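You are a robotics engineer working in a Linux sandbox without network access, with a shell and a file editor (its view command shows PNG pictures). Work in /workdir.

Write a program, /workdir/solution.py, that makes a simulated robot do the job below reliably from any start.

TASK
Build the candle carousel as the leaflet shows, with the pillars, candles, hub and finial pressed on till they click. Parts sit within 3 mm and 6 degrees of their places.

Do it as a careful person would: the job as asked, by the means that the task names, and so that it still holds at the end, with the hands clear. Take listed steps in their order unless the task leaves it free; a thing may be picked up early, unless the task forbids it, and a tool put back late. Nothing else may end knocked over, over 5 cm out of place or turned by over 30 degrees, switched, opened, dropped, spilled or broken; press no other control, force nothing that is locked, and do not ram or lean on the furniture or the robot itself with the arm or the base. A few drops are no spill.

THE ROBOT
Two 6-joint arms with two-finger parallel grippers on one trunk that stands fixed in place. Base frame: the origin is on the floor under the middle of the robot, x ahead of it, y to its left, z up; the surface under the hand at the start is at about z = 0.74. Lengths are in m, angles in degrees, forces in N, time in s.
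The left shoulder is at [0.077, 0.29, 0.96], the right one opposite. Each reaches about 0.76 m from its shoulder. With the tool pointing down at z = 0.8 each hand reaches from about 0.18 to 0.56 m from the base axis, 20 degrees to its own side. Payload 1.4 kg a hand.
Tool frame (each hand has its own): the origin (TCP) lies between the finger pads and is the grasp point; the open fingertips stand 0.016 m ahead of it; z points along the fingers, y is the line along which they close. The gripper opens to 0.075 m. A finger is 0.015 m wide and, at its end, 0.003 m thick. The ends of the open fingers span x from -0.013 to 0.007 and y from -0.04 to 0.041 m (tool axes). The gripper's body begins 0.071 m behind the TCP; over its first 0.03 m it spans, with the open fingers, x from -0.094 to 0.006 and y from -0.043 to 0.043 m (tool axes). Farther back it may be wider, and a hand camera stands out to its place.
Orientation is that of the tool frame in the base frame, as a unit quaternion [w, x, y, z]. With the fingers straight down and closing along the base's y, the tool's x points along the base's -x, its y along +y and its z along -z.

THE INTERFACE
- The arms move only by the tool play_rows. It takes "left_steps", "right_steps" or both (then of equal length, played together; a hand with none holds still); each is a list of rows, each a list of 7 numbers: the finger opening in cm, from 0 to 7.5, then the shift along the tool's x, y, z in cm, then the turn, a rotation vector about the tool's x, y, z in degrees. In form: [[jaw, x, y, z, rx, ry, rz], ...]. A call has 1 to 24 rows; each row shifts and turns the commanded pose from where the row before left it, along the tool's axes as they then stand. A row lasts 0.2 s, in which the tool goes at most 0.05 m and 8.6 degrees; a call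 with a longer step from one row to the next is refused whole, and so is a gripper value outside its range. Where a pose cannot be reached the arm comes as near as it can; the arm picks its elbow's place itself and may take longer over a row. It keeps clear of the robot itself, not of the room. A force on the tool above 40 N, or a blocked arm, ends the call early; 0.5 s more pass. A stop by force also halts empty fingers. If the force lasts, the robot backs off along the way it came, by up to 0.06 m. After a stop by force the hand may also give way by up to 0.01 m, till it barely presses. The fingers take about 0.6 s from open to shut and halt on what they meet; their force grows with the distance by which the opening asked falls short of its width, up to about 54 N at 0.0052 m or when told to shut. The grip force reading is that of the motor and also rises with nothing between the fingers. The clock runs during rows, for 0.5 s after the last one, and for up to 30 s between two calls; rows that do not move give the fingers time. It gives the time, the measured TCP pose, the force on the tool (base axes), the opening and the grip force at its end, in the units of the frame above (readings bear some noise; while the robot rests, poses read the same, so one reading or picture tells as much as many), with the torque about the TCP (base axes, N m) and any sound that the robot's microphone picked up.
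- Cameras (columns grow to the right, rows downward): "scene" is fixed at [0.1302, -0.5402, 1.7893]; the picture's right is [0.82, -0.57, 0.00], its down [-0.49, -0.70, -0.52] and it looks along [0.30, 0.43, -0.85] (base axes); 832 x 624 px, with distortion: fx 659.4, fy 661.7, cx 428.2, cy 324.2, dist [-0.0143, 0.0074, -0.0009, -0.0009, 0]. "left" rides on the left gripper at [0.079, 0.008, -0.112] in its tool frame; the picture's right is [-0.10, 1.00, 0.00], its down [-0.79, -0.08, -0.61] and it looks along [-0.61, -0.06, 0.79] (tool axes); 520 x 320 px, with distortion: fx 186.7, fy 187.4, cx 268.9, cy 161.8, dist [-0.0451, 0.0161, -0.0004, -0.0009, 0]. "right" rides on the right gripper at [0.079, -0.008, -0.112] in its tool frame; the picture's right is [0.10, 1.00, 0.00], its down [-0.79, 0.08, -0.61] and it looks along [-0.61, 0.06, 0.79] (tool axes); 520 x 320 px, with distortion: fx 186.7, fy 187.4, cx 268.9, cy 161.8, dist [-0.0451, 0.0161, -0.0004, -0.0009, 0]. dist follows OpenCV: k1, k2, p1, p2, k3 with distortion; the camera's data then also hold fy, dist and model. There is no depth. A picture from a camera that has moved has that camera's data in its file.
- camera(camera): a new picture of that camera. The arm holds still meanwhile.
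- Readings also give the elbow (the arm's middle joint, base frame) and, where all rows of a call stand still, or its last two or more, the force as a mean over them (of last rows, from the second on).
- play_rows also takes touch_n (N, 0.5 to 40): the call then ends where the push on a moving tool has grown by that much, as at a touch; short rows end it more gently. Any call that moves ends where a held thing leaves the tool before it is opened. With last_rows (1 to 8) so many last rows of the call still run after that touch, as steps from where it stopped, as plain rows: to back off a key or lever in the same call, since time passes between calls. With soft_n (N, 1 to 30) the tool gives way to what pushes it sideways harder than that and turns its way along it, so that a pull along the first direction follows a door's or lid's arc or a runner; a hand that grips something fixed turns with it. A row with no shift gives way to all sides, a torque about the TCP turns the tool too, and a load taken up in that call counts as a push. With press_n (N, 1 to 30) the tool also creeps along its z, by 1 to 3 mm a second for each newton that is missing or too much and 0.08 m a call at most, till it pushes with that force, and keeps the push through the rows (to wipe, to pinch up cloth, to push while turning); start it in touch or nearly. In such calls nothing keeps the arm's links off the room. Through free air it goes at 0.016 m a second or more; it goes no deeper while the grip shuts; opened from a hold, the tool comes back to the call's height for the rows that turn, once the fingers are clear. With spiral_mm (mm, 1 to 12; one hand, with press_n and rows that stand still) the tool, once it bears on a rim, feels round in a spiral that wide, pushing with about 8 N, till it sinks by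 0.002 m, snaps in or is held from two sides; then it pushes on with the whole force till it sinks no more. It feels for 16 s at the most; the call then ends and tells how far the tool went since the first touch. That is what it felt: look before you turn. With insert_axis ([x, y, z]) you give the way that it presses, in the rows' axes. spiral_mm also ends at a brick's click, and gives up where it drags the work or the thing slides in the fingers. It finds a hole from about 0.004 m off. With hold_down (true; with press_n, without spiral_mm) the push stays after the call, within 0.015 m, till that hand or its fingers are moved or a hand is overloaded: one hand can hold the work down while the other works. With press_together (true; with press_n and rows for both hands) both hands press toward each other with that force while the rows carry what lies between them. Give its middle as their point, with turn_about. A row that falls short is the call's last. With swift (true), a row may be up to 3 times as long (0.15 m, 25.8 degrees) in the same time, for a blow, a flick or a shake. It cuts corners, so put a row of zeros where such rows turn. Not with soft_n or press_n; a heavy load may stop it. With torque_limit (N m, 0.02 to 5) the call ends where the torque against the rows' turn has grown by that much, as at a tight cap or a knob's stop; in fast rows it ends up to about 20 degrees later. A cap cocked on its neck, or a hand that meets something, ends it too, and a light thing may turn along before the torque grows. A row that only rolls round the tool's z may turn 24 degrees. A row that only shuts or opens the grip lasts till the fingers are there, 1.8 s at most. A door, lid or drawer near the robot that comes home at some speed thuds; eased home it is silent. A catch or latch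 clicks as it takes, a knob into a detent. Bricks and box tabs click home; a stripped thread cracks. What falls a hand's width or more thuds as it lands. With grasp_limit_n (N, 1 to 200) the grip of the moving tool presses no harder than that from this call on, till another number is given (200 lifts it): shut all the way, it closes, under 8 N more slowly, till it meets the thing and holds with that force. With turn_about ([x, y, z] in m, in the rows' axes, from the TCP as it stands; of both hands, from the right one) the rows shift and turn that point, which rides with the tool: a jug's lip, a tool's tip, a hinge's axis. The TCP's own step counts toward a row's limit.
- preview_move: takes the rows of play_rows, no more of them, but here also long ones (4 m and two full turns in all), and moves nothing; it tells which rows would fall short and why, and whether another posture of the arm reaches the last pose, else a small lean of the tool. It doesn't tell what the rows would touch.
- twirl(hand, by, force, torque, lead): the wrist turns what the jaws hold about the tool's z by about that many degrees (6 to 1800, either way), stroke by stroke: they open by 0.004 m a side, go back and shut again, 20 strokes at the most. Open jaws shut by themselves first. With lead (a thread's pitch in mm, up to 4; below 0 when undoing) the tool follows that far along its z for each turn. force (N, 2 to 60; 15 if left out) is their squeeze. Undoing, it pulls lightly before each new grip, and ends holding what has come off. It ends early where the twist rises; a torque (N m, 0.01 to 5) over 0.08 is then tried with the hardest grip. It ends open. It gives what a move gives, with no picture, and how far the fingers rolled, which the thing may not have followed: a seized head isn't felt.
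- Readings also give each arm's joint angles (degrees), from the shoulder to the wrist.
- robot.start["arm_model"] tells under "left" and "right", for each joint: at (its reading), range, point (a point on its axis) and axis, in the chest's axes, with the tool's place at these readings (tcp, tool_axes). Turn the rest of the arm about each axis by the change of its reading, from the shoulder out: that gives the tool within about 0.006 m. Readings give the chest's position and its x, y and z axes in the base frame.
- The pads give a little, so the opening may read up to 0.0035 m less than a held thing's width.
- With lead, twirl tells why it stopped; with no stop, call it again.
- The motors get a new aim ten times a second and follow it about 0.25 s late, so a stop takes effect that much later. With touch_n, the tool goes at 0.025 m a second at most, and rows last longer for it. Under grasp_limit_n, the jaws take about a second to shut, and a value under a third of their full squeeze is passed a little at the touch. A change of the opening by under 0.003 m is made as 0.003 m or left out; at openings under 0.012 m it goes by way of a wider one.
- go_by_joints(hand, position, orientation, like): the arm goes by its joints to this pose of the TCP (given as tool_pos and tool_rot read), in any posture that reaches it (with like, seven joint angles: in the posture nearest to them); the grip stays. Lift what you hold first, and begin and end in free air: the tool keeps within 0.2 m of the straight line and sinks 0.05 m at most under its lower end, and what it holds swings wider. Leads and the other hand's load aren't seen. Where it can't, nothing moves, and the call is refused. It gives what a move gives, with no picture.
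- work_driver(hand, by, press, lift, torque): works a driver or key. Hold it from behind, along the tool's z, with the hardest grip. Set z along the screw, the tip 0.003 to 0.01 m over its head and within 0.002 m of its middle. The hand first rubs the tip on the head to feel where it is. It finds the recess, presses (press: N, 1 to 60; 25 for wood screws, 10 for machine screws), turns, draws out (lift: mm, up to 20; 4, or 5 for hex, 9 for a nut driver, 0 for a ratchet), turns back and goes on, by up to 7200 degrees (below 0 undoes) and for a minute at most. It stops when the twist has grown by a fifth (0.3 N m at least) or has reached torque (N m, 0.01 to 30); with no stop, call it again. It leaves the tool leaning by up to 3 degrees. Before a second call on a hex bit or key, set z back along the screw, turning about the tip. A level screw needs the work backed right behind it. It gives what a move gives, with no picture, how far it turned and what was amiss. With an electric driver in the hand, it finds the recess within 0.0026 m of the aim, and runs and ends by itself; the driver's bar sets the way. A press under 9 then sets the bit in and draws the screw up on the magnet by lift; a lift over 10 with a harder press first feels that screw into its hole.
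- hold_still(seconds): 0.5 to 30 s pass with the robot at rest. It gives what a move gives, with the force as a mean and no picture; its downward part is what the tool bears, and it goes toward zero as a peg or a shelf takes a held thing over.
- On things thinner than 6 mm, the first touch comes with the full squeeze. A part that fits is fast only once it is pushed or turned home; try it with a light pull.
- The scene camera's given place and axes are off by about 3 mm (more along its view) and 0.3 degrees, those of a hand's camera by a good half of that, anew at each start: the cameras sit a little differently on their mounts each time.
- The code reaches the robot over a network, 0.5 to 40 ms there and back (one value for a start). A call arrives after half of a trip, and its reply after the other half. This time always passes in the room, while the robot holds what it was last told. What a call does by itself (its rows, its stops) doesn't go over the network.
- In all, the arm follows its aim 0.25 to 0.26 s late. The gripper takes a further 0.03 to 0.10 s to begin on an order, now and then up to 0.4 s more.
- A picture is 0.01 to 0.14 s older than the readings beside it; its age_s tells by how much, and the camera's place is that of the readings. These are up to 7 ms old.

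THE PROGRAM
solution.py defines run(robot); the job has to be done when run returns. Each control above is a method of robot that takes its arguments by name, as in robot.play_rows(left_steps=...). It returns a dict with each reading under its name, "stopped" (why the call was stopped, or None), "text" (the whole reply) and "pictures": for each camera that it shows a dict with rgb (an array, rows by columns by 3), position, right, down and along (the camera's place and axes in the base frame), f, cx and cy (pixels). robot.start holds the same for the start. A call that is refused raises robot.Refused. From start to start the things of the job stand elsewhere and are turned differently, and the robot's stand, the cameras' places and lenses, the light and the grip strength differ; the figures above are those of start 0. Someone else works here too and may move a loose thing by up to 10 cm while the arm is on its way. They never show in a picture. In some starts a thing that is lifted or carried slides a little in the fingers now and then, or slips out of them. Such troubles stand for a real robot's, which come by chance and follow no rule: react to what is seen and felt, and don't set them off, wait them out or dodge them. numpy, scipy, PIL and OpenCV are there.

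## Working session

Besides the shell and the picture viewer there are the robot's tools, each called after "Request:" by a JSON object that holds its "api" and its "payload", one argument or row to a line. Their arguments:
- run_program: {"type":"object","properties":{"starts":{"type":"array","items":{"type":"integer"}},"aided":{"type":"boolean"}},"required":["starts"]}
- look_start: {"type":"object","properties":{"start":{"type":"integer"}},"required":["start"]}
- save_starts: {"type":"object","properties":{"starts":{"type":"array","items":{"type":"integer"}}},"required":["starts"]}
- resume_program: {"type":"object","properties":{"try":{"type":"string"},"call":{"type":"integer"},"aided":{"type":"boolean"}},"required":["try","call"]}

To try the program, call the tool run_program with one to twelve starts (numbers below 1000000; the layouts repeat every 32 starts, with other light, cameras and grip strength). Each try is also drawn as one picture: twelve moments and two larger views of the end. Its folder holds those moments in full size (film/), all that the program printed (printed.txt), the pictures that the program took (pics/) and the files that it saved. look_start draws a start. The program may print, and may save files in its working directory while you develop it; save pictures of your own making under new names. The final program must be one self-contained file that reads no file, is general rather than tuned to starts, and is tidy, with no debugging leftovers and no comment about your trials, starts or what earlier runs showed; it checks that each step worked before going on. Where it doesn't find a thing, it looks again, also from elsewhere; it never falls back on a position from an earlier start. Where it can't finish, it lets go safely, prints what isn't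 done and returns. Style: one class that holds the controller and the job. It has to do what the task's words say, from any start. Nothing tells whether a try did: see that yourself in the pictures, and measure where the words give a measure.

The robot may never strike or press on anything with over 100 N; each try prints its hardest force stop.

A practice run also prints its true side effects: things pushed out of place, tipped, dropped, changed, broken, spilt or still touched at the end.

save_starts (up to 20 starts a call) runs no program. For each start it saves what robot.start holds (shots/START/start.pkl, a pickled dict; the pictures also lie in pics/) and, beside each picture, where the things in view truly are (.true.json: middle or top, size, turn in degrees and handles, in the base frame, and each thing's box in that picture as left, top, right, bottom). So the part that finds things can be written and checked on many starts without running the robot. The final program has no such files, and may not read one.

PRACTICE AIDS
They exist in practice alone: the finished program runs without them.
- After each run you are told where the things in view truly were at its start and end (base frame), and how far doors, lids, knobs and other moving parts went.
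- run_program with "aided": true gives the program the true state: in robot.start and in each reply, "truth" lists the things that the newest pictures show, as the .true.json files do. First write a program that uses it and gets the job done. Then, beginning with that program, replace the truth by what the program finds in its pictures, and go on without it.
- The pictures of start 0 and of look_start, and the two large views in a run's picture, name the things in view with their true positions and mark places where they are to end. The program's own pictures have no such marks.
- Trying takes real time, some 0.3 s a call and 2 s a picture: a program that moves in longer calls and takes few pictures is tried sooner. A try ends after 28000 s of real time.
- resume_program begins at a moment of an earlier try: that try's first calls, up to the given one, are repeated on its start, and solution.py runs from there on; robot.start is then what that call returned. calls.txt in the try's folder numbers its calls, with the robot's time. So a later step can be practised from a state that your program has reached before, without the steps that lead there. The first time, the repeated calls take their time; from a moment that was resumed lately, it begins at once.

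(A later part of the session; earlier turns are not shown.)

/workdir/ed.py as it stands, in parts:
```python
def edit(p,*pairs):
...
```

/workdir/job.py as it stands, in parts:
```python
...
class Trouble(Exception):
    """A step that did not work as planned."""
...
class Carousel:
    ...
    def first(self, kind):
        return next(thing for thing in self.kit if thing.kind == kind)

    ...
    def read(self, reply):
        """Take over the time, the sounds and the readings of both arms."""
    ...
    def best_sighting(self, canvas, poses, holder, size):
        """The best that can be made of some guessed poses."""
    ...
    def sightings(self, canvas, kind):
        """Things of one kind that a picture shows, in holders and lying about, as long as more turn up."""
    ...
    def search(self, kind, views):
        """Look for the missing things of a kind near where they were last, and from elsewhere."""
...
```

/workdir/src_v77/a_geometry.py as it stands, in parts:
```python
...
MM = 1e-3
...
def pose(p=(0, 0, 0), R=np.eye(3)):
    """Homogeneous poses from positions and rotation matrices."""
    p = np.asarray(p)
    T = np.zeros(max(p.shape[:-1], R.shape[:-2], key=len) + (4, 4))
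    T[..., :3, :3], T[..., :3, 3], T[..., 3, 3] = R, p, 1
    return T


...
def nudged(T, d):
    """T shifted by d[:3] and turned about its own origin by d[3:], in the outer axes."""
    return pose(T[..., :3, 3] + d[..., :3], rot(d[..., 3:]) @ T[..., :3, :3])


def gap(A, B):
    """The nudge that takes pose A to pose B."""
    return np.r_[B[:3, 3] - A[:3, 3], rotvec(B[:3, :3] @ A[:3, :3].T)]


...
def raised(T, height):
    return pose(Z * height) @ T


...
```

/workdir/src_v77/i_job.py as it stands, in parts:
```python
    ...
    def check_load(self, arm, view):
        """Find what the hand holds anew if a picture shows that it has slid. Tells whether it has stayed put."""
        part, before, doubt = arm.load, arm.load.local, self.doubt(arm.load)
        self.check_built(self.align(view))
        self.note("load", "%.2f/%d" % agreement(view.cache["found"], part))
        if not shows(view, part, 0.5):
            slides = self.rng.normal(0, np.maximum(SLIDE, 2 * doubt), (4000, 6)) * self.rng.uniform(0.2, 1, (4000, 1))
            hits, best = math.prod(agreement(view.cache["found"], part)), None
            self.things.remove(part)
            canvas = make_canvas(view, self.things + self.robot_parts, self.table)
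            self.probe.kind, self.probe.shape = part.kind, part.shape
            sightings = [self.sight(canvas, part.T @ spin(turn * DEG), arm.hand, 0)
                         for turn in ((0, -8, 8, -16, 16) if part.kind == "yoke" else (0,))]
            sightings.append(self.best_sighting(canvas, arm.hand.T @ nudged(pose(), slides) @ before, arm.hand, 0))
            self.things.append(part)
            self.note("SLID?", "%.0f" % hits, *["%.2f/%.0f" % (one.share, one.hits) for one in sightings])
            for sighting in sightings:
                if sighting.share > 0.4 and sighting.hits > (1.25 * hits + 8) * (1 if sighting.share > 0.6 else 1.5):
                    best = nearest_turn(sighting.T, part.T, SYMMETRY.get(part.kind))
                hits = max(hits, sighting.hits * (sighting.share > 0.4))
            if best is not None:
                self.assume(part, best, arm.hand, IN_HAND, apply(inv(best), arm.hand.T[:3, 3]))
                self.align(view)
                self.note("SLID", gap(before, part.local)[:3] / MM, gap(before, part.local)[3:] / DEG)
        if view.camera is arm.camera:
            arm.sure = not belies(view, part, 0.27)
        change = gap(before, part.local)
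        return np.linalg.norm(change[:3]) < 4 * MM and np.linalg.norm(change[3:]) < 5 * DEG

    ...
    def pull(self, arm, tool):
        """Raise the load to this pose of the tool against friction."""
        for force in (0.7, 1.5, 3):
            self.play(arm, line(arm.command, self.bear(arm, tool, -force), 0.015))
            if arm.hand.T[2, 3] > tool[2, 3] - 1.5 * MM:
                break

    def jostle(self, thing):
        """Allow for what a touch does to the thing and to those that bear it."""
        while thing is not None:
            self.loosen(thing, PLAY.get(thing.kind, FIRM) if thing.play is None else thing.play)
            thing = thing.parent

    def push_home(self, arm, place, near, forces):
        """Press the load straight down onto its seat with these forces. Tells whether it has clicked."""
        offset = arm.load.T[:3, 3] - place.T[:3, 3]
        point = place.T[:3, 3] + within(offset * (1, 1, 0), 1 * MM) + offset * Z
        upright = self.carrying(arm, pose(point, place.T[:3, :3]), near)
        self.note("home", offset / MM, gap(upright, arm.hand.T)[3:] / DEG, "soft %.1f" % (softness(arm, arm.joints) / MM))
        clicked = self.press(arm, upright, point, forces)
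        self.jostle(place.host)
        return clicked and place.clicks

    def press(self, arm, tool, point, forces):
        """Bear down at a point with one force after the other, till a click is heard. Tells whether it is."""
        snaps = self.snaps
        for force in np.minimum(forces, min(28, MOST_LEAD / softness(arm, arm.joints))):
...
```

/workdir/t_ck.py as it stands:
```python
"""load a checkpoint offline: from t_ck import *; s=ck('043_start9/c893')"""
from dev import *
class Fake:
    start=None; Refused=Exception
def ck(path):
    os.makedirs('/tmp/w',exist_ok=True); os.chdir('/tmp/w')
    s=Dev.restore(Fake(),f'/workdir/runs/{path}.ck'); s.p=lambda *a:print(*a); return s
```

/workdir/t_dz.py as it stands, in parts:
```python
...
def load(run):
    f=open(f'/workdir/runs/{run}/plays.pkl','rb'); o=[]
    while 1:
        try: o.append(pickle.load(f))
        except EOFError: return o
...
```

```bash
cd /workdir && ls runs/078_start313/*.ck | tail -8; grep -n CHECKPOINT runs/078_start313/log.txt | tail -3;  tail -130 runs/078_start313/log.txt | cut -c1-200
```

```text
runs/078_start313/c822.ck
runs/078_start313/c833.ck
runs/078_start313/c85.ck
runs/078_start313/c864.ck
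runs/078_start313/c896.ck
runs/078_start313/c928.ck
runs/078_start313/c959.ck
runs/078_start313/c983.ck
907:[1932] CHECKPOINT c1149 call 1149 real 1490 robot 890
934:[2004] CHECKPOINT c1177 call 1177 real 1532 robot 917
959:[2079] CHECKPOINT c1205 call 1205 real 1573 robot 944
[1718] LOOK 290 right moved [-0.9  1.  -0.   0.1 -0.1  0.2] 0.36s 
[1718]    SEARCH finial [462.5 679.9 740. ] left
[1726] LOOK 291 left moved [ 0. -0.  0. -0. -0.  0.] 0.11s 

[1726] CHECKPOINT c1070 call 1070 real 1375 robot 816
[1726]    STEP finial
[1726] LOOK 292 scene moved [ 0.  0. -0.  0.  0. -0.] 0.74s 
[1726]    SEARCH finial [509.4  98.5 740. ] left
[1735] LOOK 293 left moved [ 0.4  0.1  0.3 -0.1  0.1  0.1] 0.68s 
[1735]    SEARCH finial [490.8 101.4 740. ] left
[1738] LOOK 294 left moved [-0.1  0.4  0.  -0.  -0.  -0. ] 0.74s 
[1738]    SEARCH finial [461.  585.5 740. ] left
[1742] LOOK 295 left moved [ 0.4 -0.4  0.2 -0.1 -0.3 -0.3] 0.19s 
[1742]    SEARCH finial [546.6 131.9 740. ] left
[1745] LOOK 296 left moved [-0.  -0.2 -0.3  0.2  0.  -0. ] 0.67s cand 0.50/40 tree 0.47/16
[1745]    SEARCH finial [487.7  97.9 740. ] left
[1749] LOOK 297 left moved [-0.4 -0.9  0.  -0.2  0.3 -0. ] 0.52s pill 0.33/31 vane 0.51/17
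[1749]    SEARCH finial [653.3 407.7 740. ] left
[1754] LOOK 298 left moved [-0.  -1.2 -0.  -0.1 -0.1 -0.4] 0.22s 
[1754]    SEARCH finial [516.7 131.9 740. ] left
[1759] LOOK 299 left moved [ 0.6  0.6  0.2 -0.  -0.2  0.2] 0.64s 
[1759]    SEARCH finial [ 500.  -110.5  740. ] right
[1770] LOOK 300 right moved [ 0.2 -0.6 -0.6 -0.2 -0.  -0. ] 0.36s 
[1770]    SEARCH finial [ 447.2 -356.3  740. ] right
[1772] LOOK 301 right moved [-0.2  0.6 -0.5  0.1  0.   0. ] 0.17s 
[1772]    SEARCH finial [ 583.9 -391.   740. ] right
[1776] LOOK 302 right moved [-0.4  0.5  0.1  0.1 -0.   0.1] 0.22s 

[1776] CHECKPOINT c1093 call 1093 real 1406 robot 835
[1776]    STEP finial
[1776] LOOK 303 scene moved [ 0.  0.  0. -0.  0.  0.] 0.59s 
[1776]    SEARCH finial [509.4  98.5 740. ] left
[1787] LOOK 304 left moved [ 0.3  1.1 -0.5  0.  -0.2  0.2] 0.61s 
[1787]    SEARCH finial [510.3 105.7 740. ] left
[1790] LOOK 305 left moved [-0.1 -0.   0.   0.  -0.1 -0.1] 0.62s 
[1790]    SEARCH finial [356.7  22.  740. ] right
[1802] LOOK 306 right moved [-1.4  0.1  0.1 -0.   0.4  0.1] 0.40s vane 0.37/36
[1802]    SEARCH finial [464.4 122.9 740. ] left
[1817] LOOK 307 left moved [-0.3  0.3  0.  -0.   0.1  0.3] 0.57s 
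[1817]    SEARCH finial [553.1 150.6 740. ] left
[1820] LOOK 308 left moved [-0.2 -1.7  0.3 -0.  -0.1 -0.3] 0.94s 
[1820]    SEARCH finial [650.7 -84.3 740. ] left
[1820] LOOK 309 scene moved [-0.  0. -0.  0. -0. -0.] 0.54s 
[1820]    SEARCH finial [595.5  23.8 740. ] right
[1831] LOOK 310 right moved [ 0.  -1.4  0.7  0.  -0.2 -0.1] 0.62s 
[1831]    SEARCH finial [572.1 175.7 740. ] left
[1841] LOOK 311 left moved [ 0.4  1.2  0.4 -0.1 -0.1 -0. ] 0.58s cand 0.55/33 tree 0.53/19
[1841]    SEARCH finial [524.4 453.6 740. ] left
[1844] LOOK 312 left moved [ 0.7 -1.5  0.6 -0.3 -0.3  0. ] 0.25s 
[1844]    SEARCH finial [464.7 430.7 740. ] left
[1846] LOOK 313 left moved [ 0.5  1.1 -0.5  0.1 -0.  -0. ] 0.33s 

[1846] CHECKPOINT c1121 call 1121 real 1445 robot 861
[1846]    STEP finial
[1846] LOOK 314 scene moved [-0. -0. -0.  0. -0. -0.] 0.76s 
[1846]    SEARCH finial [509.4  98.5 740. ] left
[1856] LOOK 315 left moved [-1.1 -0.6 -0.2 -0.1 -0.1 -0.1] 0.70s 
[1856]    SEARCH finial [518.1  91.5 740. ] right
[1867] LOOK 316 right moved [ 1.  -0.9  0.6  0.2  0.  -0. ] 0.96s pill 0.52/58
[1867]    SEARCH finial [404.7 122.5 740. ] left
[1878] LOOK 317 left moved [-0.4  0.  -0.3 -0.2 -0.1 -0. ] 0.70s turn 0.54/86
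[1878]    SEARCH finial [445.7  75.8 740. ] right
[1888] LOOK 318 right moved [ 0.3 -0.7  0.1  0.1 -0.1  0. ] 0.53s vane 0.48/74
[1888]    SEARCH finial [545.6 184.1 740. ] left
[1899] LOOK 319 left moved [-0.1  1.1  0.   0.  -0.1  0.2] 0.63s vane 0.50/78
[1899]    SEARCH finial [704.5 321.8 740. ] left
[1904] LOOK 320 left moved [ 0.2 -1.3  0.3  0.   0.2 -0.1] 0.39s 
[1904]    SEARCH finial [450.7  61.9 740. ] left
[1912] LOOK 321 left moved [-0.9 -0.4 -0.3 -0.  -0.1 -0.1] 0.71s pill 0.29/21
[1912]    SEARCH finial [578.8 135.  740. ] left
[1917] LOOK 322 left moved [-0.1 -0.9  0.  -0.2  0.2 -0. ] 0.60s 
[1917]    SEARCH finial [416.6 261.7 740. ] left
[1923] LOOK 323 left moved [ 0.4 -0.6 -0.  -0.1  0.  -0.2] 0.65s 
[1923]    SEARCH finial [ 550.3 -153.1  740. ] right
[1932] LOOK 324 right moved [-0.4 -0.6 -0.3 -0.3  0.   0. ] 0.23s 

[1932] CHECKPOINT c1149 call 1149 real 1490 robot 890
[1932]    STEP finial
[1932] LOOK 325 scene moved [ 0.  0. -0.  0.  0. -0.] 0.76s yoke 0.43/47 pill 0.49/44 leaf 0.46/367 tray 0.41/71
[1932]    DOUBT leaflet 0.46/367 0.51 0.72 [759.6 139.1 743.2]
[1932]    DOUBT tray 0.41/71 0.01 0.59 [468.  378.6 740.7]
[1932]    SEARCH finial [509.4  98.5 740. ] left
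[1944] LOOK 326 left moved [ 0.4  0.5  0.1  0.1 -0.1  0.2] 0.58s 
[1944]    SEARCH finial [488.4 103.6 740. ] right
[1954] LOOK 327 right moved [ 0.7 -0.5 -0.2  0.1 -0.   0.1] 1.01s 
[1954]    SEARCH finial [ 564.  -434.1  740. ] right
[1959] LOOK 328 right moved [-0.4  0.5  0.2  0.1  0.   0.4] 0.20s 
[1959]    SEARCH finial [525.4  99.6 740. ] right
[1959] LOOK 329 scene moved [-0.  0. -0.  0. -0. -0.] 0.60s yoke 0.00/24 cand 0.40/23 hub 0.48/37 pill 0.42/18 tray 0.02/35
[1959]    DOUBT tray 0.02/35 -0.00 0.59 [467.9 378.6 740.8]
[1959]    SEARCH finial [455.7 140.1 740. ] left
[1972] LOOK 330 left moved [-0.3  0.8 -0.3  0.  -0.1  0.2] 0.68s pill 0.51/20
[1972]    SEARCH finial [495.8 109.5 740. ] left
[1976] LOOK 331 left moved [ 0.  -1.2 -0.3 -0.   0.  -0.3] 0.66s pill 0.54/81
[1976]    SEARCH finial [372.5 149.8 740. ] left
[1984] LOOK 332 left moved [-1.  -0.3  0.4 -0.1 -0.   0.1] 0.53s turn 0.52/120
[1984]    SEARCH finial [473.7 134.2 740. ] left
[1992] LOOK 333 left moved [ 0.2  0.4 -0.2 -0.1 -0.2  0. ] 0.77s vane 0.50/41
[1992]    SEARCH finial [485.1 580.6 740. ] left
[1996] LOOK 334 left moved [ 0.7 -0.3  0.1 -0.2 -0.2 -0.3] 0.18s 
[1996]    SEARCH finial [468.1  84.1 740. ] left
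[2004] LOOK 335 left moved [-0.3 -1.6 -0.3 -0.1  0.1 -0.2] 0.51s 

[2004] CHECKPOINT c1177 call 1177 real 1532 robot 917
[2004]    STEP finial
[2004] LOOK 336 scene moved [-0.  0. -0.  0. -0. -0.] 0.64s 
[2004]    SEARCH finial [509.4  98.5 740. ] left
[2016] LOOK 337 left moved [-0.4 -1.2 -0.  -0.1  0.1 -0.1] 0.69s pill 0.50/88
[2016]    SEARCH finial [513.2  96.6 740. ] left
[2018] LOOK 338 left moved [-0.1 -0.2  0.   0.   0.  -0.1] 0.52s pill 0.52/87
[2018]    SEARCH finial [ 639.4 -427.8  740. ] right
[2027] LOOK 339 right moved [-0.  -0.  -0.   0.  -0.1 -0. ] 0.20s leaf 0.30/88
[2027]    DOUBT leaflet 0.30/88 0.00 0.00 [759.7 139.5 743.1]
[2027]    SEARCH finial [477.6  63.3 740. ] left
[2037] LOOK 340 left moved [-0.5 -0.  -0.3  0.1 -0.  -0.1] 0.88s 
[2037]    SEARCH finial [494.2 109.9 740. ] left
[2046] LOOK 341 left moved [-0.3  0.3  0.  -0.1  0.1  0.1] 0.58s tree 0.55/17 pill 0.39/61
[2046]    SEARCH finial [677.3 298.1 740. ] left
[2050] LOOK 342 left moved [-0.1  1.   0.5  0.1  0.   0.1] 0.60s 
[2050]    SEARCH finial [503.2  95.3 740. ] left
[2056] LOOK 343 left moved [-0.1 -0.4  0.3 -0.1  0.1  0.1] 0.49s 
[2056]    SEARCH finial [385.5 239.4 740. ] left
[2064] LOOK 344 left moved [ 0.4  0.5 -0.  -0.  -0.   0.1] 0.45s vane 0.37/34
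[2064]    SEARCH finial [533.5  65.1 740. ] right
[2073] LOOK 345 right moved [ 0.2  0.2  1.3  0.2 -0.3  0. ] 0.53s 
[2073]    SEARCH finial [712.9 138.1 740. ] left
[2079] LOOK 346 scene moved [ 0.  0. -0.  0.  0.  0.] 0.57s 

[2079] CHECKPOINT c1205 call 1205 real 1573 robot 944
[2079]    STEP finial
```

```bash
cd /workdir && grep -n "^\[1[12][0-9][0-9]\]" runs/078_start313/log.txt | sed -n '1,200p' | awk -F'[][]' '$2>=1195 && $2<=1300' | cut -c1-230; grep -n "def sight" -A14 src/*.py; grep -n "def best_sighting" -A14 src/*.py; grep -n "^SLIDE\|^IN_HAND\|^TIPS" src/*.py
```

```text
641:[1197]    gentle 9.9
642:[1199]    shut 9.1 9.8 [-1.  -0.6  3.7]
643:[1200] LOOK 213 left moved [ 0.1 -0.5 -0.1 -0.1  0.1 -0. ] 0.13s vane 0.75/49
644:[1200]    load 0.75/49
645:[1206] LOOK 214 left moved [ 0.4  0.  -0.3  0.1  0.1 -0.1] 0.33s vane 0.79/44
646:[1206]    load 0.79/44
647:[1206] LOOK 215 scene moved [ 0. -0. -0.  0.  0.  0.] 1.41s 
648:[1208] LOOK 216 left moved [-0.  -0.2  0.  -0.1 -0.   0.1] 0.98s vane 0.73/50
649:[1208]    load 0.73/50
650:[1216]    down 10 0.7,-0.8,3.2/0.0 0.8,0.3,-2.2/0.0 0.4,0.9,-8.1/0.0 1.2,-1.4,-12.6/0.0
651:[1216]    home [ 1.1 -1.3 -0.6] [-0.1 -0.2  0.2] soft 6.0
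652:[1217]    push 2.5 [-0.   0.8 -0.2] 0
653:[1220] LOOK 217 left moved [ 0.2  0.4 -0.4  0.1 -0.   0. ] 0.87s 
654:[1220]    RELEASED vane 0.74/63 [ 0.5  0.1 -0.2] tilt 2.3
656:[1220] CHECKPOINT c864 call 864 real 1095 robot 626
657:[1220]    STEP finial
658:[1220] LOOK 218 scene moved [ 0. -0.  0.  0.  0.  0.] 0.79s 
659:[1220]    MOVE finial left cost 5.7 from [352.1 192.  748.8] to ('hub', array([508.8,  98.7, 960.7])) grip [ 0.  0. 20.] [-0.6  0.  -0.8]    [0. 1. 0.]
660:[1228] LOOK 219 left moved [-1.  -0.3  0.4 -0.1 -0.  -0. ] 0.95s pill 0.43/81
661:[1228]    confirm finial 0.83/40 True [ 0.1  0.3 -0.1] [-0.1 -0.  -0. ]
662:[1230] LOOK 220 left moved [ 0.2  0.4  0.3 -0.1  0.   0.2] 0.57s pill 0.35/49 fini 0.49/42 tray 0.49/153
663:[1231]    shut 17.4 18.6 [0.2 0.8 0.5]
664:[1233] LOOK 221 left moved [-0.4  0.3  0.1 -0.  -0.  -0. ] 0.77s fini 0.68/28
665:[1233]    load 0.68/28
666:[1240] LOOK 222 left moved [ 0.3  0.1 -0.3  0.1 -0.   0.1] 0.72s yoke 0.55/47 hub 0.24/27 fini 0.26/28
667:[1240]    load 0.26/28
668:[1240]    SLID? 7 0.30/6 0.59/17
669:[1240] LOOK 223 scene moved [ 0. -0.  0.  0.  0.  0.] 1.69s 
670:[1244] LOOK 224 left moved [-0.3 -0.4 -0.   0.   0.1 -0.1] 1.09s hub 0.48/26 fini 0.21/25
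671:[1244]    load 0.21/25
672:[1244]    SLID? 5 0.34/8 0.63/19
673:[1244] LOOK 224 left moved [ 0.  -0.1  0.   0.   0.  -0. ] 0.69s hub 0.35/36 fini 0.56/28
674:[1244]    SLID [ 3.2 -1.2 13.4] [ 1.6 17.1  0.9]
675:[1253]    down 10 0.2,-0.2,-0.5/0.0 -0.3,-0.3,-6.7/0.0 1.9,-1.0,-8.0/0.0 1.3,-1.9,-7.9/0.0
676:[1253]    home [ 1.3 -1.8  3.6] [-0.3 -1.  -0.3] soft 5.2
677:[1258]    push 14 [ 0.5 -1.4  6.1] 0
678:[1263]    push 18 [ 0.2 -1.6 -0.1] 0
679:[1268]    push 22 [ 2.7 -0.5  0.1] 0
680:[1271]  play l 23 {'firm': True} at [500.6  87.8 995.2] w 17.4 left hand out of reach, approached as far as the arm can: row 12 (row 12: joint 4 at its end (1 is at the shoulder); short by 0.008 m and 2.0 degrees) | heard: pop
681:[1271]    push 26 [ -5.4  -7.7 -12.7] 0
682:[1272]  play l 1 {'firm': True} at [498.6  91.3 985.7] w 31.5 heard: snap, snap | stops so far: 1, the hardest at 40 N | stopped in row 1 (left hand): the force on the tool passed its limit at 40 N (the readings are from after
683:[1273]  play l 4  at [ 489.6   87.4 1004.6] w 31.5 left hand out of reach, approached as far as the arm can: row 3 (row 3: joint 4 at its end (1 is at the shoulder); short by 0.009 m and 0.0 degrees)
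684:[1273] LOOK 225 left moved [ 0.5  0.3  0.6  0.1 -0.1  0. ] 0.70s yoke 0.43/46 cand 0.55/21 hub 0.48/49 vane 0.11/54 fini 0.02/35
685:[1273]    RELEASED finial 0.02/35 [ 0.  -0.  -9.3] tilt 0.0
686:[1273]    GONE? vane 0.11/54 0.04 [503.2  80.6 961.3]
688:[1273] CHECKPOINT c896 call 896 real 1144 robot 662
689:[1273]    STEP finial
690:[1273] LOOK 226 scene moved [ 0.  0. -0. -0.  0.  0.] 0.81s hub 0.44/45
691:[1273]    SEARCH finial [509.4  98.5 740. ] left
692:[1286] LOOK 227 left moved [-0.8 -1.3  0.6  0.1 -0.2 -0.1] 0.89s vane 0.40/30
693:[1286]    SEARCH finial [522.9 110.2 740. ] left
694:[1293] LOOK 228 left moved [-0.   0.9  0.1 -0.1 -0.2  0. ] 0.72s pill 0.52/87
695:[1293]    SEARCH finial [ 405.2 -115.2  740. ] right
src/g_find.py:51:    def sight(self, canvas, T, holder, size):
src/g_find.py-52-        """Fit the probe to the picture from this pose on, and tell how well a patch of that size bears it out."""
src/g_find.py-53-        probe = self.probe
src/g_find.py-54-        self.suppose(probe, T, holder)
src/g_find.py-55-        share, count = agreement(self.fit(canvas.view, [probe], [probe], (4, 3, 2, 1.5))[0])
src/g_find.py-56-        (gain,), (seen,), (area,), hits = *colour_fit(canvas, probe.kind, probe.T[None]), share * count
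src/g_find.py-57-        self.tried.append((probe.kind, share, count, gain / area, gain/max(seen,size,1), area, holder is not None, probe.T))
src/g_find.py-58-        middle = apply(probe.T, probe.shape.centre)[:2]
src/g_find.py-59-        if (middle < self.table[0] - 20 * MM).any() or middle[1] > self.table[1, 1] + 20 * MM:
src/g_find.py-60-            return Sighting()
src/g_find.py-61-        if count < 12 or gain < (0.05 * seen if holder else max(0.25 * seen, 0.2 * area)):
src/g_find.py-62-            return Sighting()
src/g_find.py-63-        share += 0.6 * max(gain / max(area, size) - 0.45, 0)
src/g_find.py-64-        if holder is None:
src/g_find.py-65-            share *= (1 - 2 * (self.gaps(probe, probe.T) < -2.5 * MM).mean()) * (1 - 0.3 * self.topples(probe, probe.T))
--
src/g_find.py:93:    def sightings(self, canvas, kind):
src/g_find.py-94-        """Things of one kind that a picture shows, in holders and lying about, as long as more turn up."""
src/g_find.py-95-        self.probe.kind, self.probe.shape, fresh = kind, SHAPES[kind], True
src/g_find.py-96-        sockets = [([place.T], place.host, 0) for place in self.sockets(kind)]
src/g_find.py-97-        sockets += [([seat.T], seat.host, 0) for seat in self.vacant(kind) if seat in self.served]
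src/g_find.py-98-        rests = RESTS[kind] + FALLS.get(kind, []) * (kind in self.fallen)
src/g_find.py-99-        while fresh:
src/g_find.py-100-            fresh, patches = False, ((guesses(canvas, kind, rests, self.perches(kind), blob, self.rng), None, len(blob))
src/g_find.py-101-                                     for blob in blobs(canvas, kind))
src/g_find.py-102-            for batches in (sockets, patches):
src/g_find.py-103-                least = 0.7 if kind in PERCHING and kind != "tree" else 0.6
src/g_find.py-104-                for one in sorted((self.best_sighting(canvas, *batch) for batch in batches), key=lambda s: -s.share):
src/g_find.py-105-                    if one.share > least and self.sight(canvas, one.T, one.holder, one.size).share > least:
src/g_find.py-106-                        fresh = batches is patches
src/g_find.py-107-                        paint(canvas, [self.probe])
src/g_find.py:68:    def best_sighting(self, canvas, poses, holder, size):
src/g_find.py-69-        """The best that can be made of some guessed poses."""
src/g_find.py-70-        kind, best, tried = self.probe.kind, Sighting(), []
src/g_find.py-71-        gains, _, areas = colour_fit(canvas, kind, np.array(poses))
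src/g_find.py-72-        for k in np.argsort(-gains):
src/g_find.py-73-            poor = gains[k] < max((0.05 if holder else 0.2) * areas[k], 0.7 * gains.max())
src/g_find.py-74-            if poor or len(tried) >= 10 or best.share > 1.05 and kind not in self.fallen:
src/g_find.py-75-                break
src/g_find.py-76-            if not any(alike(kind, poses[k], other) for other in tried):
src/g_find.py-77-                best = max(best, self.sight(canvas, poses[k], holder, size))
src/g_find.py-78-                tried += [poses[k], self.probe.T]
src/g_find.py-79-        if best.share < 0.3:
src/g_find.py-80-            return best
src/g_find.py-81-        rivals = [best.T @ spin(turn * DEG) for turn in TURNS.get(kind, ())]
src/g_find.py-82-        if kind == "vane" and kind in self.fallen and holder is None and canvas.view.camera is not self.scene:
src/e2_grips.py:167:TIPS = {"vane": -12 * MM * Z}
src/e2_grips.py:169:IN_HAND = np.array([1 * MM, 0.4 * MM, 1 * MM, 1 * DEG, 2.5 * DEG, 1 * DEG])
src/e2_grips.py:170:SLIDE = np.array([9 * MM, 0, 9 * MM, 0, 20 * DEG, 0])
```

```bash
cd /workdir && cat t_slide.py | head -60; ls slide_cases | head -30; ls slide_cases | wc -l; grep -h "SLID \[" runs/07[1-8]_*/log.txt | wc -l; for f in runs/07[1-8]_*/log.txt; do grep -B3 "SLID \[" $f | grep -E "SLID|LOOK" | tr '\n' ' ' | sed 's/\[[0-9]*\] LOOK [0-9]* [a-z]* moved \[[^]]*\] [0-9.]*s//g' | cut -c1-400 | sed "s#^#$(echo $f | cut -d/ -f2) #"; echo; done | grep -v '^$' | head -50
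```

```text
"""t_slide.py RUN.START look kind : rerun the slide search on a look"""
from t_ck import *
import glob
def stub(run,n,kind):
    r=run.split('.'); d=glob.glob(f'/workdir/runs/{int(r[0]):03d}_start{r[1]}')[0]
    s=ck('049_start20/c448'); v,th,dd=load_look(f'{d}/looks/{n:03d}.pkl'); v.cache['n']=n
    s.robot_parts=[t for t in th if t.kind in('finger','palm')]; s.things=[t for t in th if t not in s.robot_parts]
    k=int(np.argmin([np.linalg.norm(H[:3,3]-v.T[:3,3]) for H in dd['hands']])); arm=s.arms[k]
    arm.hand=Frame(dd['hands'][k]); old=min((t for t in s.things if t.kind==kind),key=lambda t:np.linalg.norm(apply(t.T,t.shape.centre)-arm.hand.T[:3,3]))
    part=s.first(kind); part.seat=None; s.things.remove(old); s.things.append(part); s.assume(part,old.T,arm.hand,IN_HAND,apply(inv(old.T),arm.hand.T[:3,3])); arm.load=part
    s.align=lambda v:(v.cache.__setitem__('found',s.fit([v],[part],[part],(4,3,2,1.5))[0]),v)[1]; s.check_built=lambda v:None; s.snap=lambda v:None; s.table=np.array([(.25,-.6),(.98,.75)])
    return s,v,arm,part
if __name__=='__main__':
    ims=[]
    for a in sys.argv[1:]:
        run,n,kind=a.split(':'); s,v,arm,part=stub(run,int(n),kind); print(a); s.p=lambda *a:a[0]!='LOOK' and print(*a); t=time.time(); s.check_load(arm,v); print('   %.1fs'%(time.time()-t))
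        ims.append(draw(v,s.things+s.robot_parts,2.5,(*project(v,arm.hand.T[:3,3]),130),only=[part]))
    tile(ims,4)
slide_cases
1
17
071_start222 [588]    SLID? 26 0.00/0 0.00/0 0.00/0 0.00/0 0.00/0 0.83/272  yoke 0.79/416 [588]    SLID [15.3 -0.1 14.6] [ 7.3 -1.   3.4] 
072_start241 [776]    SLID? 20 0.36/21 0.81/34  vane 0.77/46 [776]    SLID [-2.8  0.4 -6.1] [ 0.3 -0.   1.9] 
072_start249 [835]    SLID? 17 0.21/29 0.77/143  turn 0.44/56 hub 0.82/187 [835]    SLID [ 7.3 -0.1  7.5] [-0.2 -0.1 -1.5] 
072_start251 [44]    SLID? 42 0.71/63 0.79/75  vane 0.50/74 vane 0.41/156 [44]    SLID [ 9.1 -0.5 -1.4] [-2.   4.3  1.6] 
072_start256 [1027]    SLID? 28 0.19/28 0.64/46  vane 0.42/107 [1027]    SLID [-6.1  9.8 -0.8] [-22.1   3.8  12.6] [1069]    SLID? 33 0.81/60 1.02/104  vane 0.74/137 [1069]    SLID [-2.3  0.4 -3.7] [ 0.2  4.9 -0.3] 
074_start267 [1221]    SLID? 9 0.58/11 0.89/22  fini 0.83/27 [1221]    SLID [ 19.2   1.2 -25.3] [  0.9 -53.8  -1. ] 
074_start269 [132]    SLID? 13 0.14/18 1.02/181  turn 0.85/214 [132]    SLID [31.5  0.7 31.8] [ 13.9  19.  -40.2] 
076_start278 [1068]    SLID? 55 0.66/56 1.11/103  vane 0.92/114 [1068]    SLID [-1.5 -6.2  3. ] [ 1.2 -1.1 -5. ] 
076_start282 [1209]    SLID? 9 0.00/0 0.85/34  base 0.11/139 tree 0.08/64 turn 0.07/68 pill 0.00/26 pill 0.04/120 tray 0.15/281 vane 0.83/43 [1209]    SLID [4.5 0.  9.6] [  1.1 -32.8  -1.1] 
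078_start297 [887]    SLID? 59 0.93/83 0.92/81  vane 0.65/127 [887]    SLID [7.  0.  1.6] [-0.5  0.9  2.3] 
078_start300 [845]    SLID? 29 0.52/53 0.72/77  vane 0.68/107 [845]    SLID [ 3.  -1.1 -8.8] [ 1.2 -1.5 -0.1] 
078_start313 [1244]    SLID? 5 0.34/8 0.63/19  hub 0.35/36 fini 0.56/28 [1244]    SLID [ 3.2 -1.2 13.4] [ 1.6 17.1  0.9] 
078_start314 [777]    SLID? 43 0.15/45 0.05/16 0.04/16 0.08/22 0.14/51 0.66/216  yoke 0.68/319 [777]    SLID [  9.5 -10.5   0.1] [-0.1 -1.3 -8.4] [883]    SLID? 6 0.00/0 0.00/0 0.00/0 0.00/0 0.00/0 0.76/117   [883]    SLID [-17.1 -37.8 -10.8] [ 2.4 -5.8 26.1] [888]    SLID? 3 0.02/2 0.28/25 0.05/5 0.05/5 0.03/2 0.44/43  yoke 0.42/102 [888]    SLID [ 0.7  5.6 12.1] [-2.5  6.1  0.6] [942]    SLID? 8 0.04/7 0.05/
```

```bash
cd /workdir && export OMP_NUM_THREADS=1 && cat > e_tmp.py <<'E'
from ed import edit
edit('i_job.py',
("""            sightings.append(self.best_sighting(canvas, arm.hand.T @ nudged(pose(), slides) @ before, arm.hand, 0))
""","""            sightings += [self.best_sighting(canvas, arm.hand.T @ nudged(pose(), scale * slides) @ before, arm.hand, 0)
                          for scale in ((0.25, 1) if part.kind == "finial" else (1,))]
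"""),
("""        self.jostle(place.host)
        return clicked and place.clicks
""","""        self.jostle(place.host)
        if not clicked and np.linalg.norm(gap(upright, arm.hand.T)[:2]) > 6 * MM:
            self.pull(arm, raised(arm.hand.T, 25 * MM))
            raise Trouble(f"the {arm.load.kind} has slipped off its place")
        return clicked and place.clicks
"""))
E
python3 e_tmp.py; python3 build.py; grep -n "def gap" -A6 src/a_geometry.py; grep -n -B8 -A12 "SLID \[ 19.2" runs/074_start267/log.txt | cut -c1-200; cat slide_cases/* 2>/dev/null | head; cat slide_cases | head
```

```text
82:def gap(A, B):
83-    """The nudge that takes pose A to pose B."""
84-    return np.r_[B[:3, 3] - A[:3, 3], rotvec(B[:3, :3] @ A[:3, :3].T)]
85-
86-
87-def line(start, end, stride):
88-    """Poses in even steps along the straight way from one pose to another."""
730-[1214] LOOK 208 left moved [-0.2  0.6 -0.2 -0.2 -0.1 -0. ] 0.56s 
731-[1214]    confirm finial 0.89/40 True [-0.3 -0.6 -0.1] [-0.   0.1 -0.7]
732-[1217] LOOK 209 left moved [ 0.3  0.6 -0.2 -0.  -0.1  0.1] 0.29s 
733-[1219]    shut 17.5 18.6 [-0.9 -0.8 -0.4]
734-[1221] LOOK 210 left moved [-0.1 -0.2 -0.2 -0.  -0.1 -0. ] 0.33s fini 0.35/25
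735-[1221]    load 0.35/25
736-[1221]    SLID? 9 0.58/11 0.89/22
737-[1221] LOOK 210 left moved [ 0. -0. -0. -0. -0. -0.] 0.30s fini 0.83/27
738:[1221]    SLID [ 19.2   1.2 -25.3] [  0.9 -53.8  -1. ]
739-[1229] LOOK 211 left moved [ 0.  0. -0. -0.  0.  0.] 0.07s fini 0.74/38
740-[1229]    load 0.74/38
741-[1229] LOOK 212 scene moved [ 0.  0.  0. -0.  0. -0.] 0.49s 
742-[1235] LOOK 213 left moved [-0.1  0.3  0.5  0.   0.1 -0.1] 0.22s fini 0.16/64
743-[1235]    RELEASED finial 0.16/64 [-3.1  2.8 -0.6] tilt 0.3
744-[1235]    SIGHT finial 0.84 new [597.6 457.7 748.5] False 
745-
746-[1235] CHECKPOINT c914 call 914 real 1314 robot 791
747-[1235]    STEP finial
748-[1235] LOOK 214 scene moved [ 0.  0.  0. -0.  0. -0.] 0.57s 
749-[1235]    DOUBT tray 0.56/254 0.31 1.00 [362.8 294.2 740.5]
750-[1235]    MOVE finial left cost 10.4 from [598.3 457.8 748.6] to ('table', array([279.5, 522.6, 747.8])) grip [ 0.  0. 20.] [-0.9  0.  -0.5]    [0. 1. 0.]
49.20:117:hub 49.20:119:hub 41.1:24:tree 41.1:94:candle 41.5:45:tree 43.13:14:finial 43.16:215:vane 49.19:121:vane 49.23:22:vane 49.10:70:tree 49.25:33:vane 49.22:168:vane
```

```bash
cd /workdir && sed -n 330,618p src/i_job.py
```

```text
            self.pull(arm, raised(tools[-1], 12 * MM))
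            if self.stays_behind(arm, holder):
                return
            self.glide(arm, start, 0.005)
        self.suppose(part, part.T, holder)
        self.let_go(arm, JAWS[part.kind])
        raise Trouble(f"the {part.kind} sticks in the {holder.kind}")

    def take(self, move):
        """Grasp a part and bring it clear of what it stands in or lies on."""
        self.note("MOVE", move.part.kind, move.arm.name, "cost %.1f" % move.cost, "from", move.part.T[:3, 3] / MM, "to", move.place and (move.place.host.kind if move.place.host else "table", move.place.T[:3, 3] / MM), "grip", move.grip.point / MM, move.grip.hold[:3, 2].round(2), "askew" * move.grip.askew, "turns" * bool(move.grip.becomes), move.grip.opening or "", move.grip.hold[:3, 1].round(2))
        arm, holder = move.arm, move.part.parent
        self.pressings.pop(move.part, None)
        self.grasp(move)
        arm.wish = move.place
        if holder is None:
            self.lift(arm, move.grip)
        else:
            self.draw_out(arm, holder)
            self.glide(arm, raised(arm.hand.T, HOVER / 2), 0.008)

    def rake(self, arm, vane):
        """Swing a vane's bar round with the foot of the pillar in the hand."""
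        pillar, way = arm.load, self.sweep(vane)
        poses, solids = (RAKES[:, None] @ spin(np.arange(72) * 5 * DEG)).reshape(-1, 4, 4), self.solids(pillar)
        costs = sum(self.rate(arm, T @ poses @ inv(pillar.local), JAWS["pillar"], solids, ease=1) for T in way[::3])
        self.note("RAKE", vane.T[:3, 3] / MM, "cost %.1f" % costs.min(), (way[0] @ poses[costs.argmin()])[:3, 2].round(2))
        if np.isinf(costs.min()):
            raise Trouble("the pillar does not reach behind the vane")
        leaning = poses[costs.argmin()]
        self.travel(arm, raised(way[0] @ leaning @ inv(pillar.local), HOVER))
        self.check_load(arm, self.picture(arm))
        tools = self.sweep(vane) @ leaning @ inv(pillar.local)
        self.glide(arm, tools[0], 0.008)
        self.settle(arm, tools[0], 3 * MM, 2 * MM)
        self.note("raking", pillar.T[:3, 3] / MM)
        self.play(arm, list(reading_for(arm, tools)))
        self.note("raked", pillar.T[:3, 3] / MM)
        self.glide(arm, raised(arm.hand.T, 2 * HOVER))
        self.review(self.look(arm))
        self.review(self.look())

    def fetch(self, vane):
        """Do the next thing toward raking a remote vane in. Tells whether there is a way."""
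        farthest = min(self.sweep(vane), key=lambda T: T[:3, 0] @ T[:3, 3])
        places = [Place(None, farthest @ leaning) for leaning in RAKES]
        move = self.choose(self.loose("pillar"), [(place, 0.0, 0.0) for place in places])
        self.setbacks += move.part is not None
        if move.place in places:
            self.take(replace(move, place=None))
            for _ in range(3):
                self.rake(move.arm, vane)
                if vane not in self.things or not self.remote(vane):
                    break
            self.deliver(move.arm)
        elif move.part:
            self.take(move)
            self.deliver(move.arm, move.place)
        return move.part is not None

    def waylay(self, vane):
        """The first good pinch along a creeping vane's way, if any, with the vane's pose there and its time."""
        for ahead in range(13, 110 if self.surveys else 30, 5):
            self.creep(ahead)
            move, meeting = min(self.pinches(vane, moving=True), default=Move()), vane.T
            self.creep(-ahead)
            if move.cost < 4.8:
                return move, meeting, self.time + ahead
        return None

    def catch(self, move, meeting, due):
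        """Hold wide jaws over the pose at which a creeping vane is due, take it there and lay it down anew."""
        if due > self.time + 30:
            self.note("WAIT", meeting[:3, 3] / MM, "cost %.1f due %.1f" % (move.cost, due))
            return self.pause(min(due - self.time - 26, 30))
        arm, rate, self.attempt = move.arm, self.rates[move.part], meeting @ move.hold
        self.note("CATCH", meeting[:3, 3] / MM, "rate %.1f cost %.1f due %.1f" % (rate / DEG, move.cost, due), arm.name, move.hold[:3, 2].round(2), move.hold[:3, 1].round(2))
        self.ready(arm, WIDE)
        if self.surveys:
            self.park(self.other(arm))
        else:
            self.look(arm)
        self.travel(arm, raised(backed(self.attempt, 30 * MM), 20 * MM))
        self.pause(max(due - self.time - SHUTTING - 2.5, 0.5))
        seen, expected = self.time, move.part.T
        self.review(self.look(arm), move.part)
        vane = next((thing for thing in self.loose("vane") if tilt_of(inv(expected) @ thing.T) < 20 * DEG
                     and np.linalg.norm(gap(expected, thing.T) * (1, 1, 1, 0, 0, 0.1)) < 70 * MM), None)
        if vane is None:
            raise Trouble("the creeping vane is not where it was heading")
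        self.rates.pop(vane, None)
        self.pause(0.5)
        self.note("caught up", gap(expected, vane.T)[:3] / MM, vane.T[:3, 3] / MM, "lead %.1f" % (self.time - seen + SHUTTING))
        vane.anchor = crept(vane.anchor, rate * (self.time - seen + SHUTTING))
        move = min(self.pinches(vane, True, arm), default=None)
        if move is None:
            raise Trouble("the vane has crept out of the jaws' way")
        self.note("repinch %.1f" % move.cost, gap(arm.hand.T, vane.T @ move.hold)[3:] / DEG)
        self.glide(arm, raised(vane.T @ move.hold, -1.5 * MM), 0.01)
        self.settle(arm, raised(vane.T @ move.hold, -1.5 * MM), 5 * MM, 2 * MM)
        self.shut(move)
        self.lift(arm, move.grip)
        self.park(self.other(arm))
        self.review(self.look())
        self.deliver(arm, self.plan_pinch(vane, self.solids(vane), [move]).place)

    def calm(self):
        """Go after the creeping vane that strays most; before the survey, only if it strays. Tells whether it has."""
        self.watch()
        straying = {vane: self.straying(vane.T, 100 * rate) for vane, rate in self.rates.items()}
        for vane in sorted(straying, key=straying.get, reverse=True):
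            if (self.surveys or straying[vane]) and (meeting := self.waylay(vane)):
                self.catch(*meeting)
                return True
        return False

    def turn_rotor(self, kind, turn):
        """Push one of the rotor's trees or vanes along with a fingertip."""
        move, rotor = self.plan_poke(kind, turn), self.first("turntable")
        self.note("POKE", kind, round(turn / DEG), "cost %.1f" % move.cost)
        if move.arm is None:
            raise Trouble("the rotor cannot be turned")
        arm, (lead, touch) = move.arm, np.copysign(POKES[kind][2:], turn)
        offset, self.attempt = move.hold[:3, 3] - self.poke_point(move.part, -lead), move.hold
        self.engage(arm, 0)
        self.travel(arm, raised(move.hold, HOVER))
        self.look(arm)
        angles = np.r_[np.linspace(-lead, turn - touch, math.ceil(abs(turn + lead) / (5 * DEG))), turn - 0.8 * lead]
        tools = pose(offset + [self.poke_point(move.part, angle) for angle in angles], move.hold[:3, :3])
        self.glide(arm, tools[0], 0.008)
        self.settle(arm, tools[0], 2 * MM, 2 * MM)
        self.play(arm, list(reading_for(arm, tools)))
        self.glide(arm, raised(arm.hand.T, HOVER))
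        rotor.anchor = rotor.anchor @ spin(turn)
        view = self.picture(arm)
        self.find_spin(view, rotor, 21 * DEG)
        self.align(view)

    # ------------------------------------------------------------ the job

    def built(self):
        return [thing for thing in self.things if thing.seat]

    def unclicked(self):
        """How many more of the built-in parts have to be heard to click."""
        return sum(part.seat.clicks for part in self.built()) - self.snaps + self.pops

    def amiss(self):
        """The built-in part that is likeliest not to be home, if one is heard or seen not to be."""
        if self.unclicked() > 0:
            parts = [part for part in self.built() if part.seat.clicks]
        else:
            self.pressings.update({part: TRUST[part.kind] for part in self.built() if part.seat.clicks})
            parts = [part for part in self.built()
                     if not part.seat.clicks and part.seat.height(part) > PROUD and self.pressings.get(part, 0) < 2]
        return min(parts, key=lambda part: self.pressings.get(part, 0)) if parts and self.patience else None

    def press_again(self, part):
        """Press once more on a built-in part."""
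        self.note("REPRESS", part.kind, part.T[:3, 3] / MM, self.snaps, self.pops, self.unclicked(), round(part.seat.height(part) / MM, 1))
        self.pressings[part], self.patience = self.pressings.get(part, 0) + 1, self.patience - 1
        if part.kind == "pillar" and self.first("yoke").seat:
            return self.press_through_yoke(part)
        seat, start = part.seat, self.station(part, replace(part.seat, at=part.local))
        move = self.cheapest(part, start, [start], [0])
        if move.arm:
            self.grasp(move)
            self.push_home(move.arm, seat, move.arm.hand.T, seat.forces[1:] if seat.clicks else [seat.force + 2])
            self.release(move.arm, seat, seat.clicks)

    def press_through_yoke(self, pillar):
        """Press a pillar home with a fingertip on the yoke's arm above it."""
        base = self.first("base")
        point = apply(base.T, pillar.seat.at[:3, 3] * (0.92, 0.92, 0) + YOKE_TOP * Z)
        move = Move()
        for turn in sorted(wrap(ALL_ROUND), key=abs) if len(self.vacant("vane")) < 6 else [0]:
            pokes = 1.5 * math.ceil(abs(turn) / POKE - 0.01)
            if move.cost > pokes + 2.5:
                option = self.stroke([(point + 4 * MM * Z, self.solids(turn=turn))], 3 * MM)
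                move = min(move, replace(option, cost=option.cost + pokes, turn=turn))
        self.note("THROUGH", "%.1f" % move.cost, round(move.turn / DEG), move.arm and (move.arm.name, move.hold[:3, 2].round(2), move.hold[:3, 1].round(2)))
        if move.cost == np.inf:
            raise Trouble("no finger gets at the yoke")
        if move.turn:
            self.pressings[pillar] -= 0.7
            return self.turn_rotor("vane", np.clip(move.turn, -POKE, POKE))
        self.attempt = move.hold
        self.engage(move.arm, 0)
        self.travel(move.arm, backed(move.hold))
        self.look(move.arm)
        move.hold[:3, 3] += apply(base.T, pillar.seat.at[:3, 3] * (0.92, 0.92, 0) + YOKE_TOP * Z) - point
        self.glide(move.arm, raised(move.hold, 1 * MM), 0.008)
        self.settle(move.arm, move.hold, 1.5 * MM, 2 * MM)
        self.press(move.arm, raised(move.arm.hand.T, -3 * MM), point, pillar.seat.force + np.array([2, 7]))
        self.glide(move.arm, backed(raised(move.hold, 4 * MM)), 0.008)
        self.jostle(self.first("yoke"))

    def advance(self, kind):
        """Do the next thing toward seating a part of this kind."""
        parts = self.loose(kind)
        if self.first("base") not in self.things:
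            return self.search("base", 10)
        if not parts:
            return self.search(kind, 10)
        parts = [part for part in parts if part not in self.restless]
        if not parts:
            return self.pause(5)
        if kind == "pillar" and self.setbacks < 4 and any(map(self.fetch, filter(self.remote, self.loose("vane")))):
            return None
        move = kind in ("turntable", "pillar", "yoke") and self.clearing(kind == "yoke")
        move = move or self.choose(parts, self.goals(kind))
        part = parts[self.rng.integers(len(parts))]
        if self.setbacks > (3 if move.part else 0):
            move = self.unblocking(part) or move
        if move.part is None:
            move = self.plan_pinch(part, self.solids(part))
        if move.part is None:
            self.lose(part)
            self.search(kind, 1)
            raise Trouble(f"the hands cannot get at the {kind}")
        if move.turn:
            self.turn_rotor(POKED[kind], np.clip(move.turn, -POKE, POKE))
        else:
            self.take(move)
            self.deliver(move.arm, move.place)

    def inspect(self):
        """Look the carousel over from both sides."""
        middle = apply(self.first("base").T, 0.14 * Z)
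        for part in self.built():
            self.loosen(part, spread(0, 0, 0.7, 0))
        for arm in self.arms:
            self.engage(arm, WIDE)
            self.travel(arm, self.vantage(arm, middle, 0.3, 0.88, unit((middle - arm.foot) * (1, 1, 0))))
            self.review(self.look(arm))
        self.note("INSPECT", *["%s %.1f" % (part.kind[:3], part.seat.height(part) / MM) for part in self.built()])

    def empty_hands(self):
        """Set down whatever a setback has left in a hand."""
        for arm in self.arms:
            if arm.load and arm.opening < EMPTY:
                self.lose(arm.load)
                arm.load = None
            elif arm.load and arm.load.seat:
                self.release(arm, arm.load.seat, True)
            elif arm.load:
                wish, arm.wish = arm.wish, None
                self.glide(arm, raised(arm.hand.T, HOVER), 0.008, firm=True)
                self.check_load(arm, self.picture(arm))
                self.deliver(arm, wish)

    def step(self):
        """Look anew and do what is due. Tells whether a last look has found all in place."""
        self.empty_hands()
        self.pause(0.5)
        self.review(self.look() if self.surveys else self.measure_table(self.look()))
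        if self.calm():
            return False
        part, kind = self.amiss(), next((kind for kind in SEATS if self.vacant(kind)), None)
        done, self.inspected = self.inspected and not (part or kind), not (part or kind)
        if not self.surveys or self.surveys < 4 and any(arm.misfits > 2 for arm in self.arms):
            self.survey()
        elif part:
            self.press_again(part)
        elif kind:
            self.advance(kind)
        elif not done:
            self.inspect()
        return done

    def build(self):
        """Take one step after the other, till the job is done or there are too many setbacks in a row."""
        for _ in range(260):
            self.note("STEP", next((kind for kind in SEATS if self.vacant(kind)), None) if self.surveys else "survey")
            try:
                if self.setbacks > 20 or self.step():
                    return
            except Trouble as trouble:
                self.note("TROUBLE", trouble)
                self.setbacks += 1
                self.failures.append(self.attempt)
                print("Setback:", trouble)

    def run(self):
        parking = [functools.partial(self.park, arm) for arm in self.arms]
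        for step in (self.build, self.empty_hands, self.empty_hands, *parking):
            try:
                step()
            except Trouble as trouble:
```

```bash
cd /workdir && export OMP_NUM_THREADS=1 && python3 - <<'E'
import glob,re,numpy as np
n=0
for f in sorted(glob.glob('runs/0[67]*_start*/log.txt')):
    L=open(f).read().split('\n'); kind=None
    for i,l in enumerate(L):
        m=re.search(r'MOVE (\w+)|REPRESS (\w+)',l)
        if m: kind=m.group(1) or 're-'+m.group(2)
        if 'THROUGH' in l: kind='through'
        m=re.search(r'push ([\d.]+) \[(.*?)\] (-?\d+)',l)
        if m and 'push' not in ' '.join(x for x in L[i+1:i+3] if 'play' not in x)[:60]:
            g=np.array(m.group(2).split(),float); n+=1
            if np.hypot(*g[:2])>4.5 and m.group(3)=='0':
                rel=next((x for x in L[i+1:i+12] if 'RELEASED' in x),'')
                print(f.split('/')[1],kind,l.strip()[:60],'|',rel.strip()[:90])
print(n)
E
python3 t_slide.py 78.313:224:finial 78.313:222:finial 74.267:210:finial 43.13:14:finial 2>&1 | tail -20
```

```text
070_start212 through [944]    push 20 [ 2.1 -4.3  4.9] 0 | 
070_start212 through [1059]    push 20 [5.2 2.6 4.4] 0 | 
070_start212 through [1785]    push 20.0 [ 5.3 -2.9  7.5] 0 | 
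070_start212 through [1874]    push 20.0 [ 7.3 -2.9  7.7] 0 | 
070_start212 through [1906]    push 20 [-4.4  2.1 -8.8] 0 | 
070_start309 through [1724]    push 20 [ 3.8  4.3 -1. ] 0 | 
070_start309 through [1745]    push 20.0 [-60.2  60.8 -96.7] 0 | 
070_start309 through [1832]    push 20.0 [-60.5  60.5 -98.7] 0 | 
070_start309 through [2033]    push 20 [-30.4 -17.8 -67.1] 0 | 
070_start309 through [2133]    push 20 [-29.9 -17.5 -63.1] 0 | 
078_start313 finial [1271]    push 26 [ -5.4  -7.7 -12.7] 0 | [1273]    RELEASED finial 0.02/35 [ 0.  -0.  -9.3] tilt 0.0
1426
Traceback (most recent call last):
  File "/workdir/t_slide.py", line 16, in <module>
    run,n,kind=a.split(':'); s,v,arm,part=stub(run,int(n),kind); print(a); s.p=lambda *a:a[0]!='LOOK' and print(*a); t=time.time(); s.check_load(arm,v); print('   %.1fs'%(time.time()-t))
                                          ~~~~^^^^^^^^^^^^^^^^^
  File "/workdir/t_slide.py", line 6, in stub
    s=ck('049_start20/c448'); v,th,dd=load_look(f'{d}/looks/{n:03d}.pkl'); v.cache['n']=n
  File "/workdir/t_ck.py", line 7, in ck
    s=Dev.restore(Fake(),f'/workdir/runs/{path}.ck'); s.p=lambda *a:print(*a); return s
  File "/workdir/dev.py", line 59, in restore
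    s=c.__new__(c); s.__dict__.update(_U(open(path,'rb')).load()); s.robot=Counted(robot); s.robot.calls=s.calls; s.troubles=0; s.__dict__.setdefault('setbacks',0)
                                         ~~~~^^^^^^^^^^^
FileNotFoundError: [Errno 2] No such file or directory: '/workdir/runs/049_start20/c448.ck'
```

```bash
cd /workdir && export OMP_NUM_THREADS=1 && sed -i "s#049_start20/c448#078_start313/c864#; s#old=min#s.things=[t for t in s.things]; old=min#" t_slide.py && python3 - <<'E'
import re
s=open('/workdir/t_slide.py').read()
print('part=s.first(kind)' in s)
E
python3 t_slide.py 78.313:224:finial 78.313:222:finial 74.267:210:finial 2>&1 | tail -20
```

```text
True
78.313:224:finial
Traceback (most recent call last):
  File "/workdir/t_slide.py", line 16, in <module>
    run,n,kind=a.split(':'); s,v,arm,part=stub(run,int(n),kind); print(a); s.p=lambda *a:a[0]!='LOOK' and print(*a); t=time.time(); s.check_load(arm,v); print('   %.1fs'%(time.time()-t))
                                                                                                                                    ~~~~~~~~~~~~^^^^^^^
  File "/workdir/job.py", line 2324, in check_load
    self.check_built(self.align(view))
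                     ~~~~~~~~~~^^^^^^
  File "/workdir/t_slide.py", line 11, in <lambda>
    s.align=lambda v:(v.cache.__setitem__('found',s.fit([v],[part],[part],(4,3,2,1.5))[0]),v)[1]; s.check_built=lambda v:None; s.snap=lambda v:None; s.table=np.array([(.25,-.6),(.98,.75)])
                                                  ~~~~~^^^^^^^^^^^^^^^^^^^^^^^^^^^^^^^
  File "/workdir/job.py", line 1407, in fit
    found = outlines(view, wanted, self.things + self.robot_parts, reach=reach)
  File "/workdir/job.py", line 595, in outlines
    eye, parts = view.T[:3, 3], []
                 ^^^^^^
AttributeError: 'list' object has no attribute 'T'
```

```bash
cd /workdir && export OMP_NUM_THREADS=1 && sed -i "s#s.fit(\[v\],#s.fit(v,#" t_slide.py && python3 t_slide.py 78.313:224:finial 78.313:222:finial 74.267:210:finial 2>&1 | tail -20
```

```text
78.313:224:finial
   load 0.57/28
   0.1s
78.313:222:finial
   load 0.26/27
   SLID? 7 0.32/6 0.49/16 0.64/17
   1.5s
74.267:210:finial
   load 0.83/28
   0.0s
```

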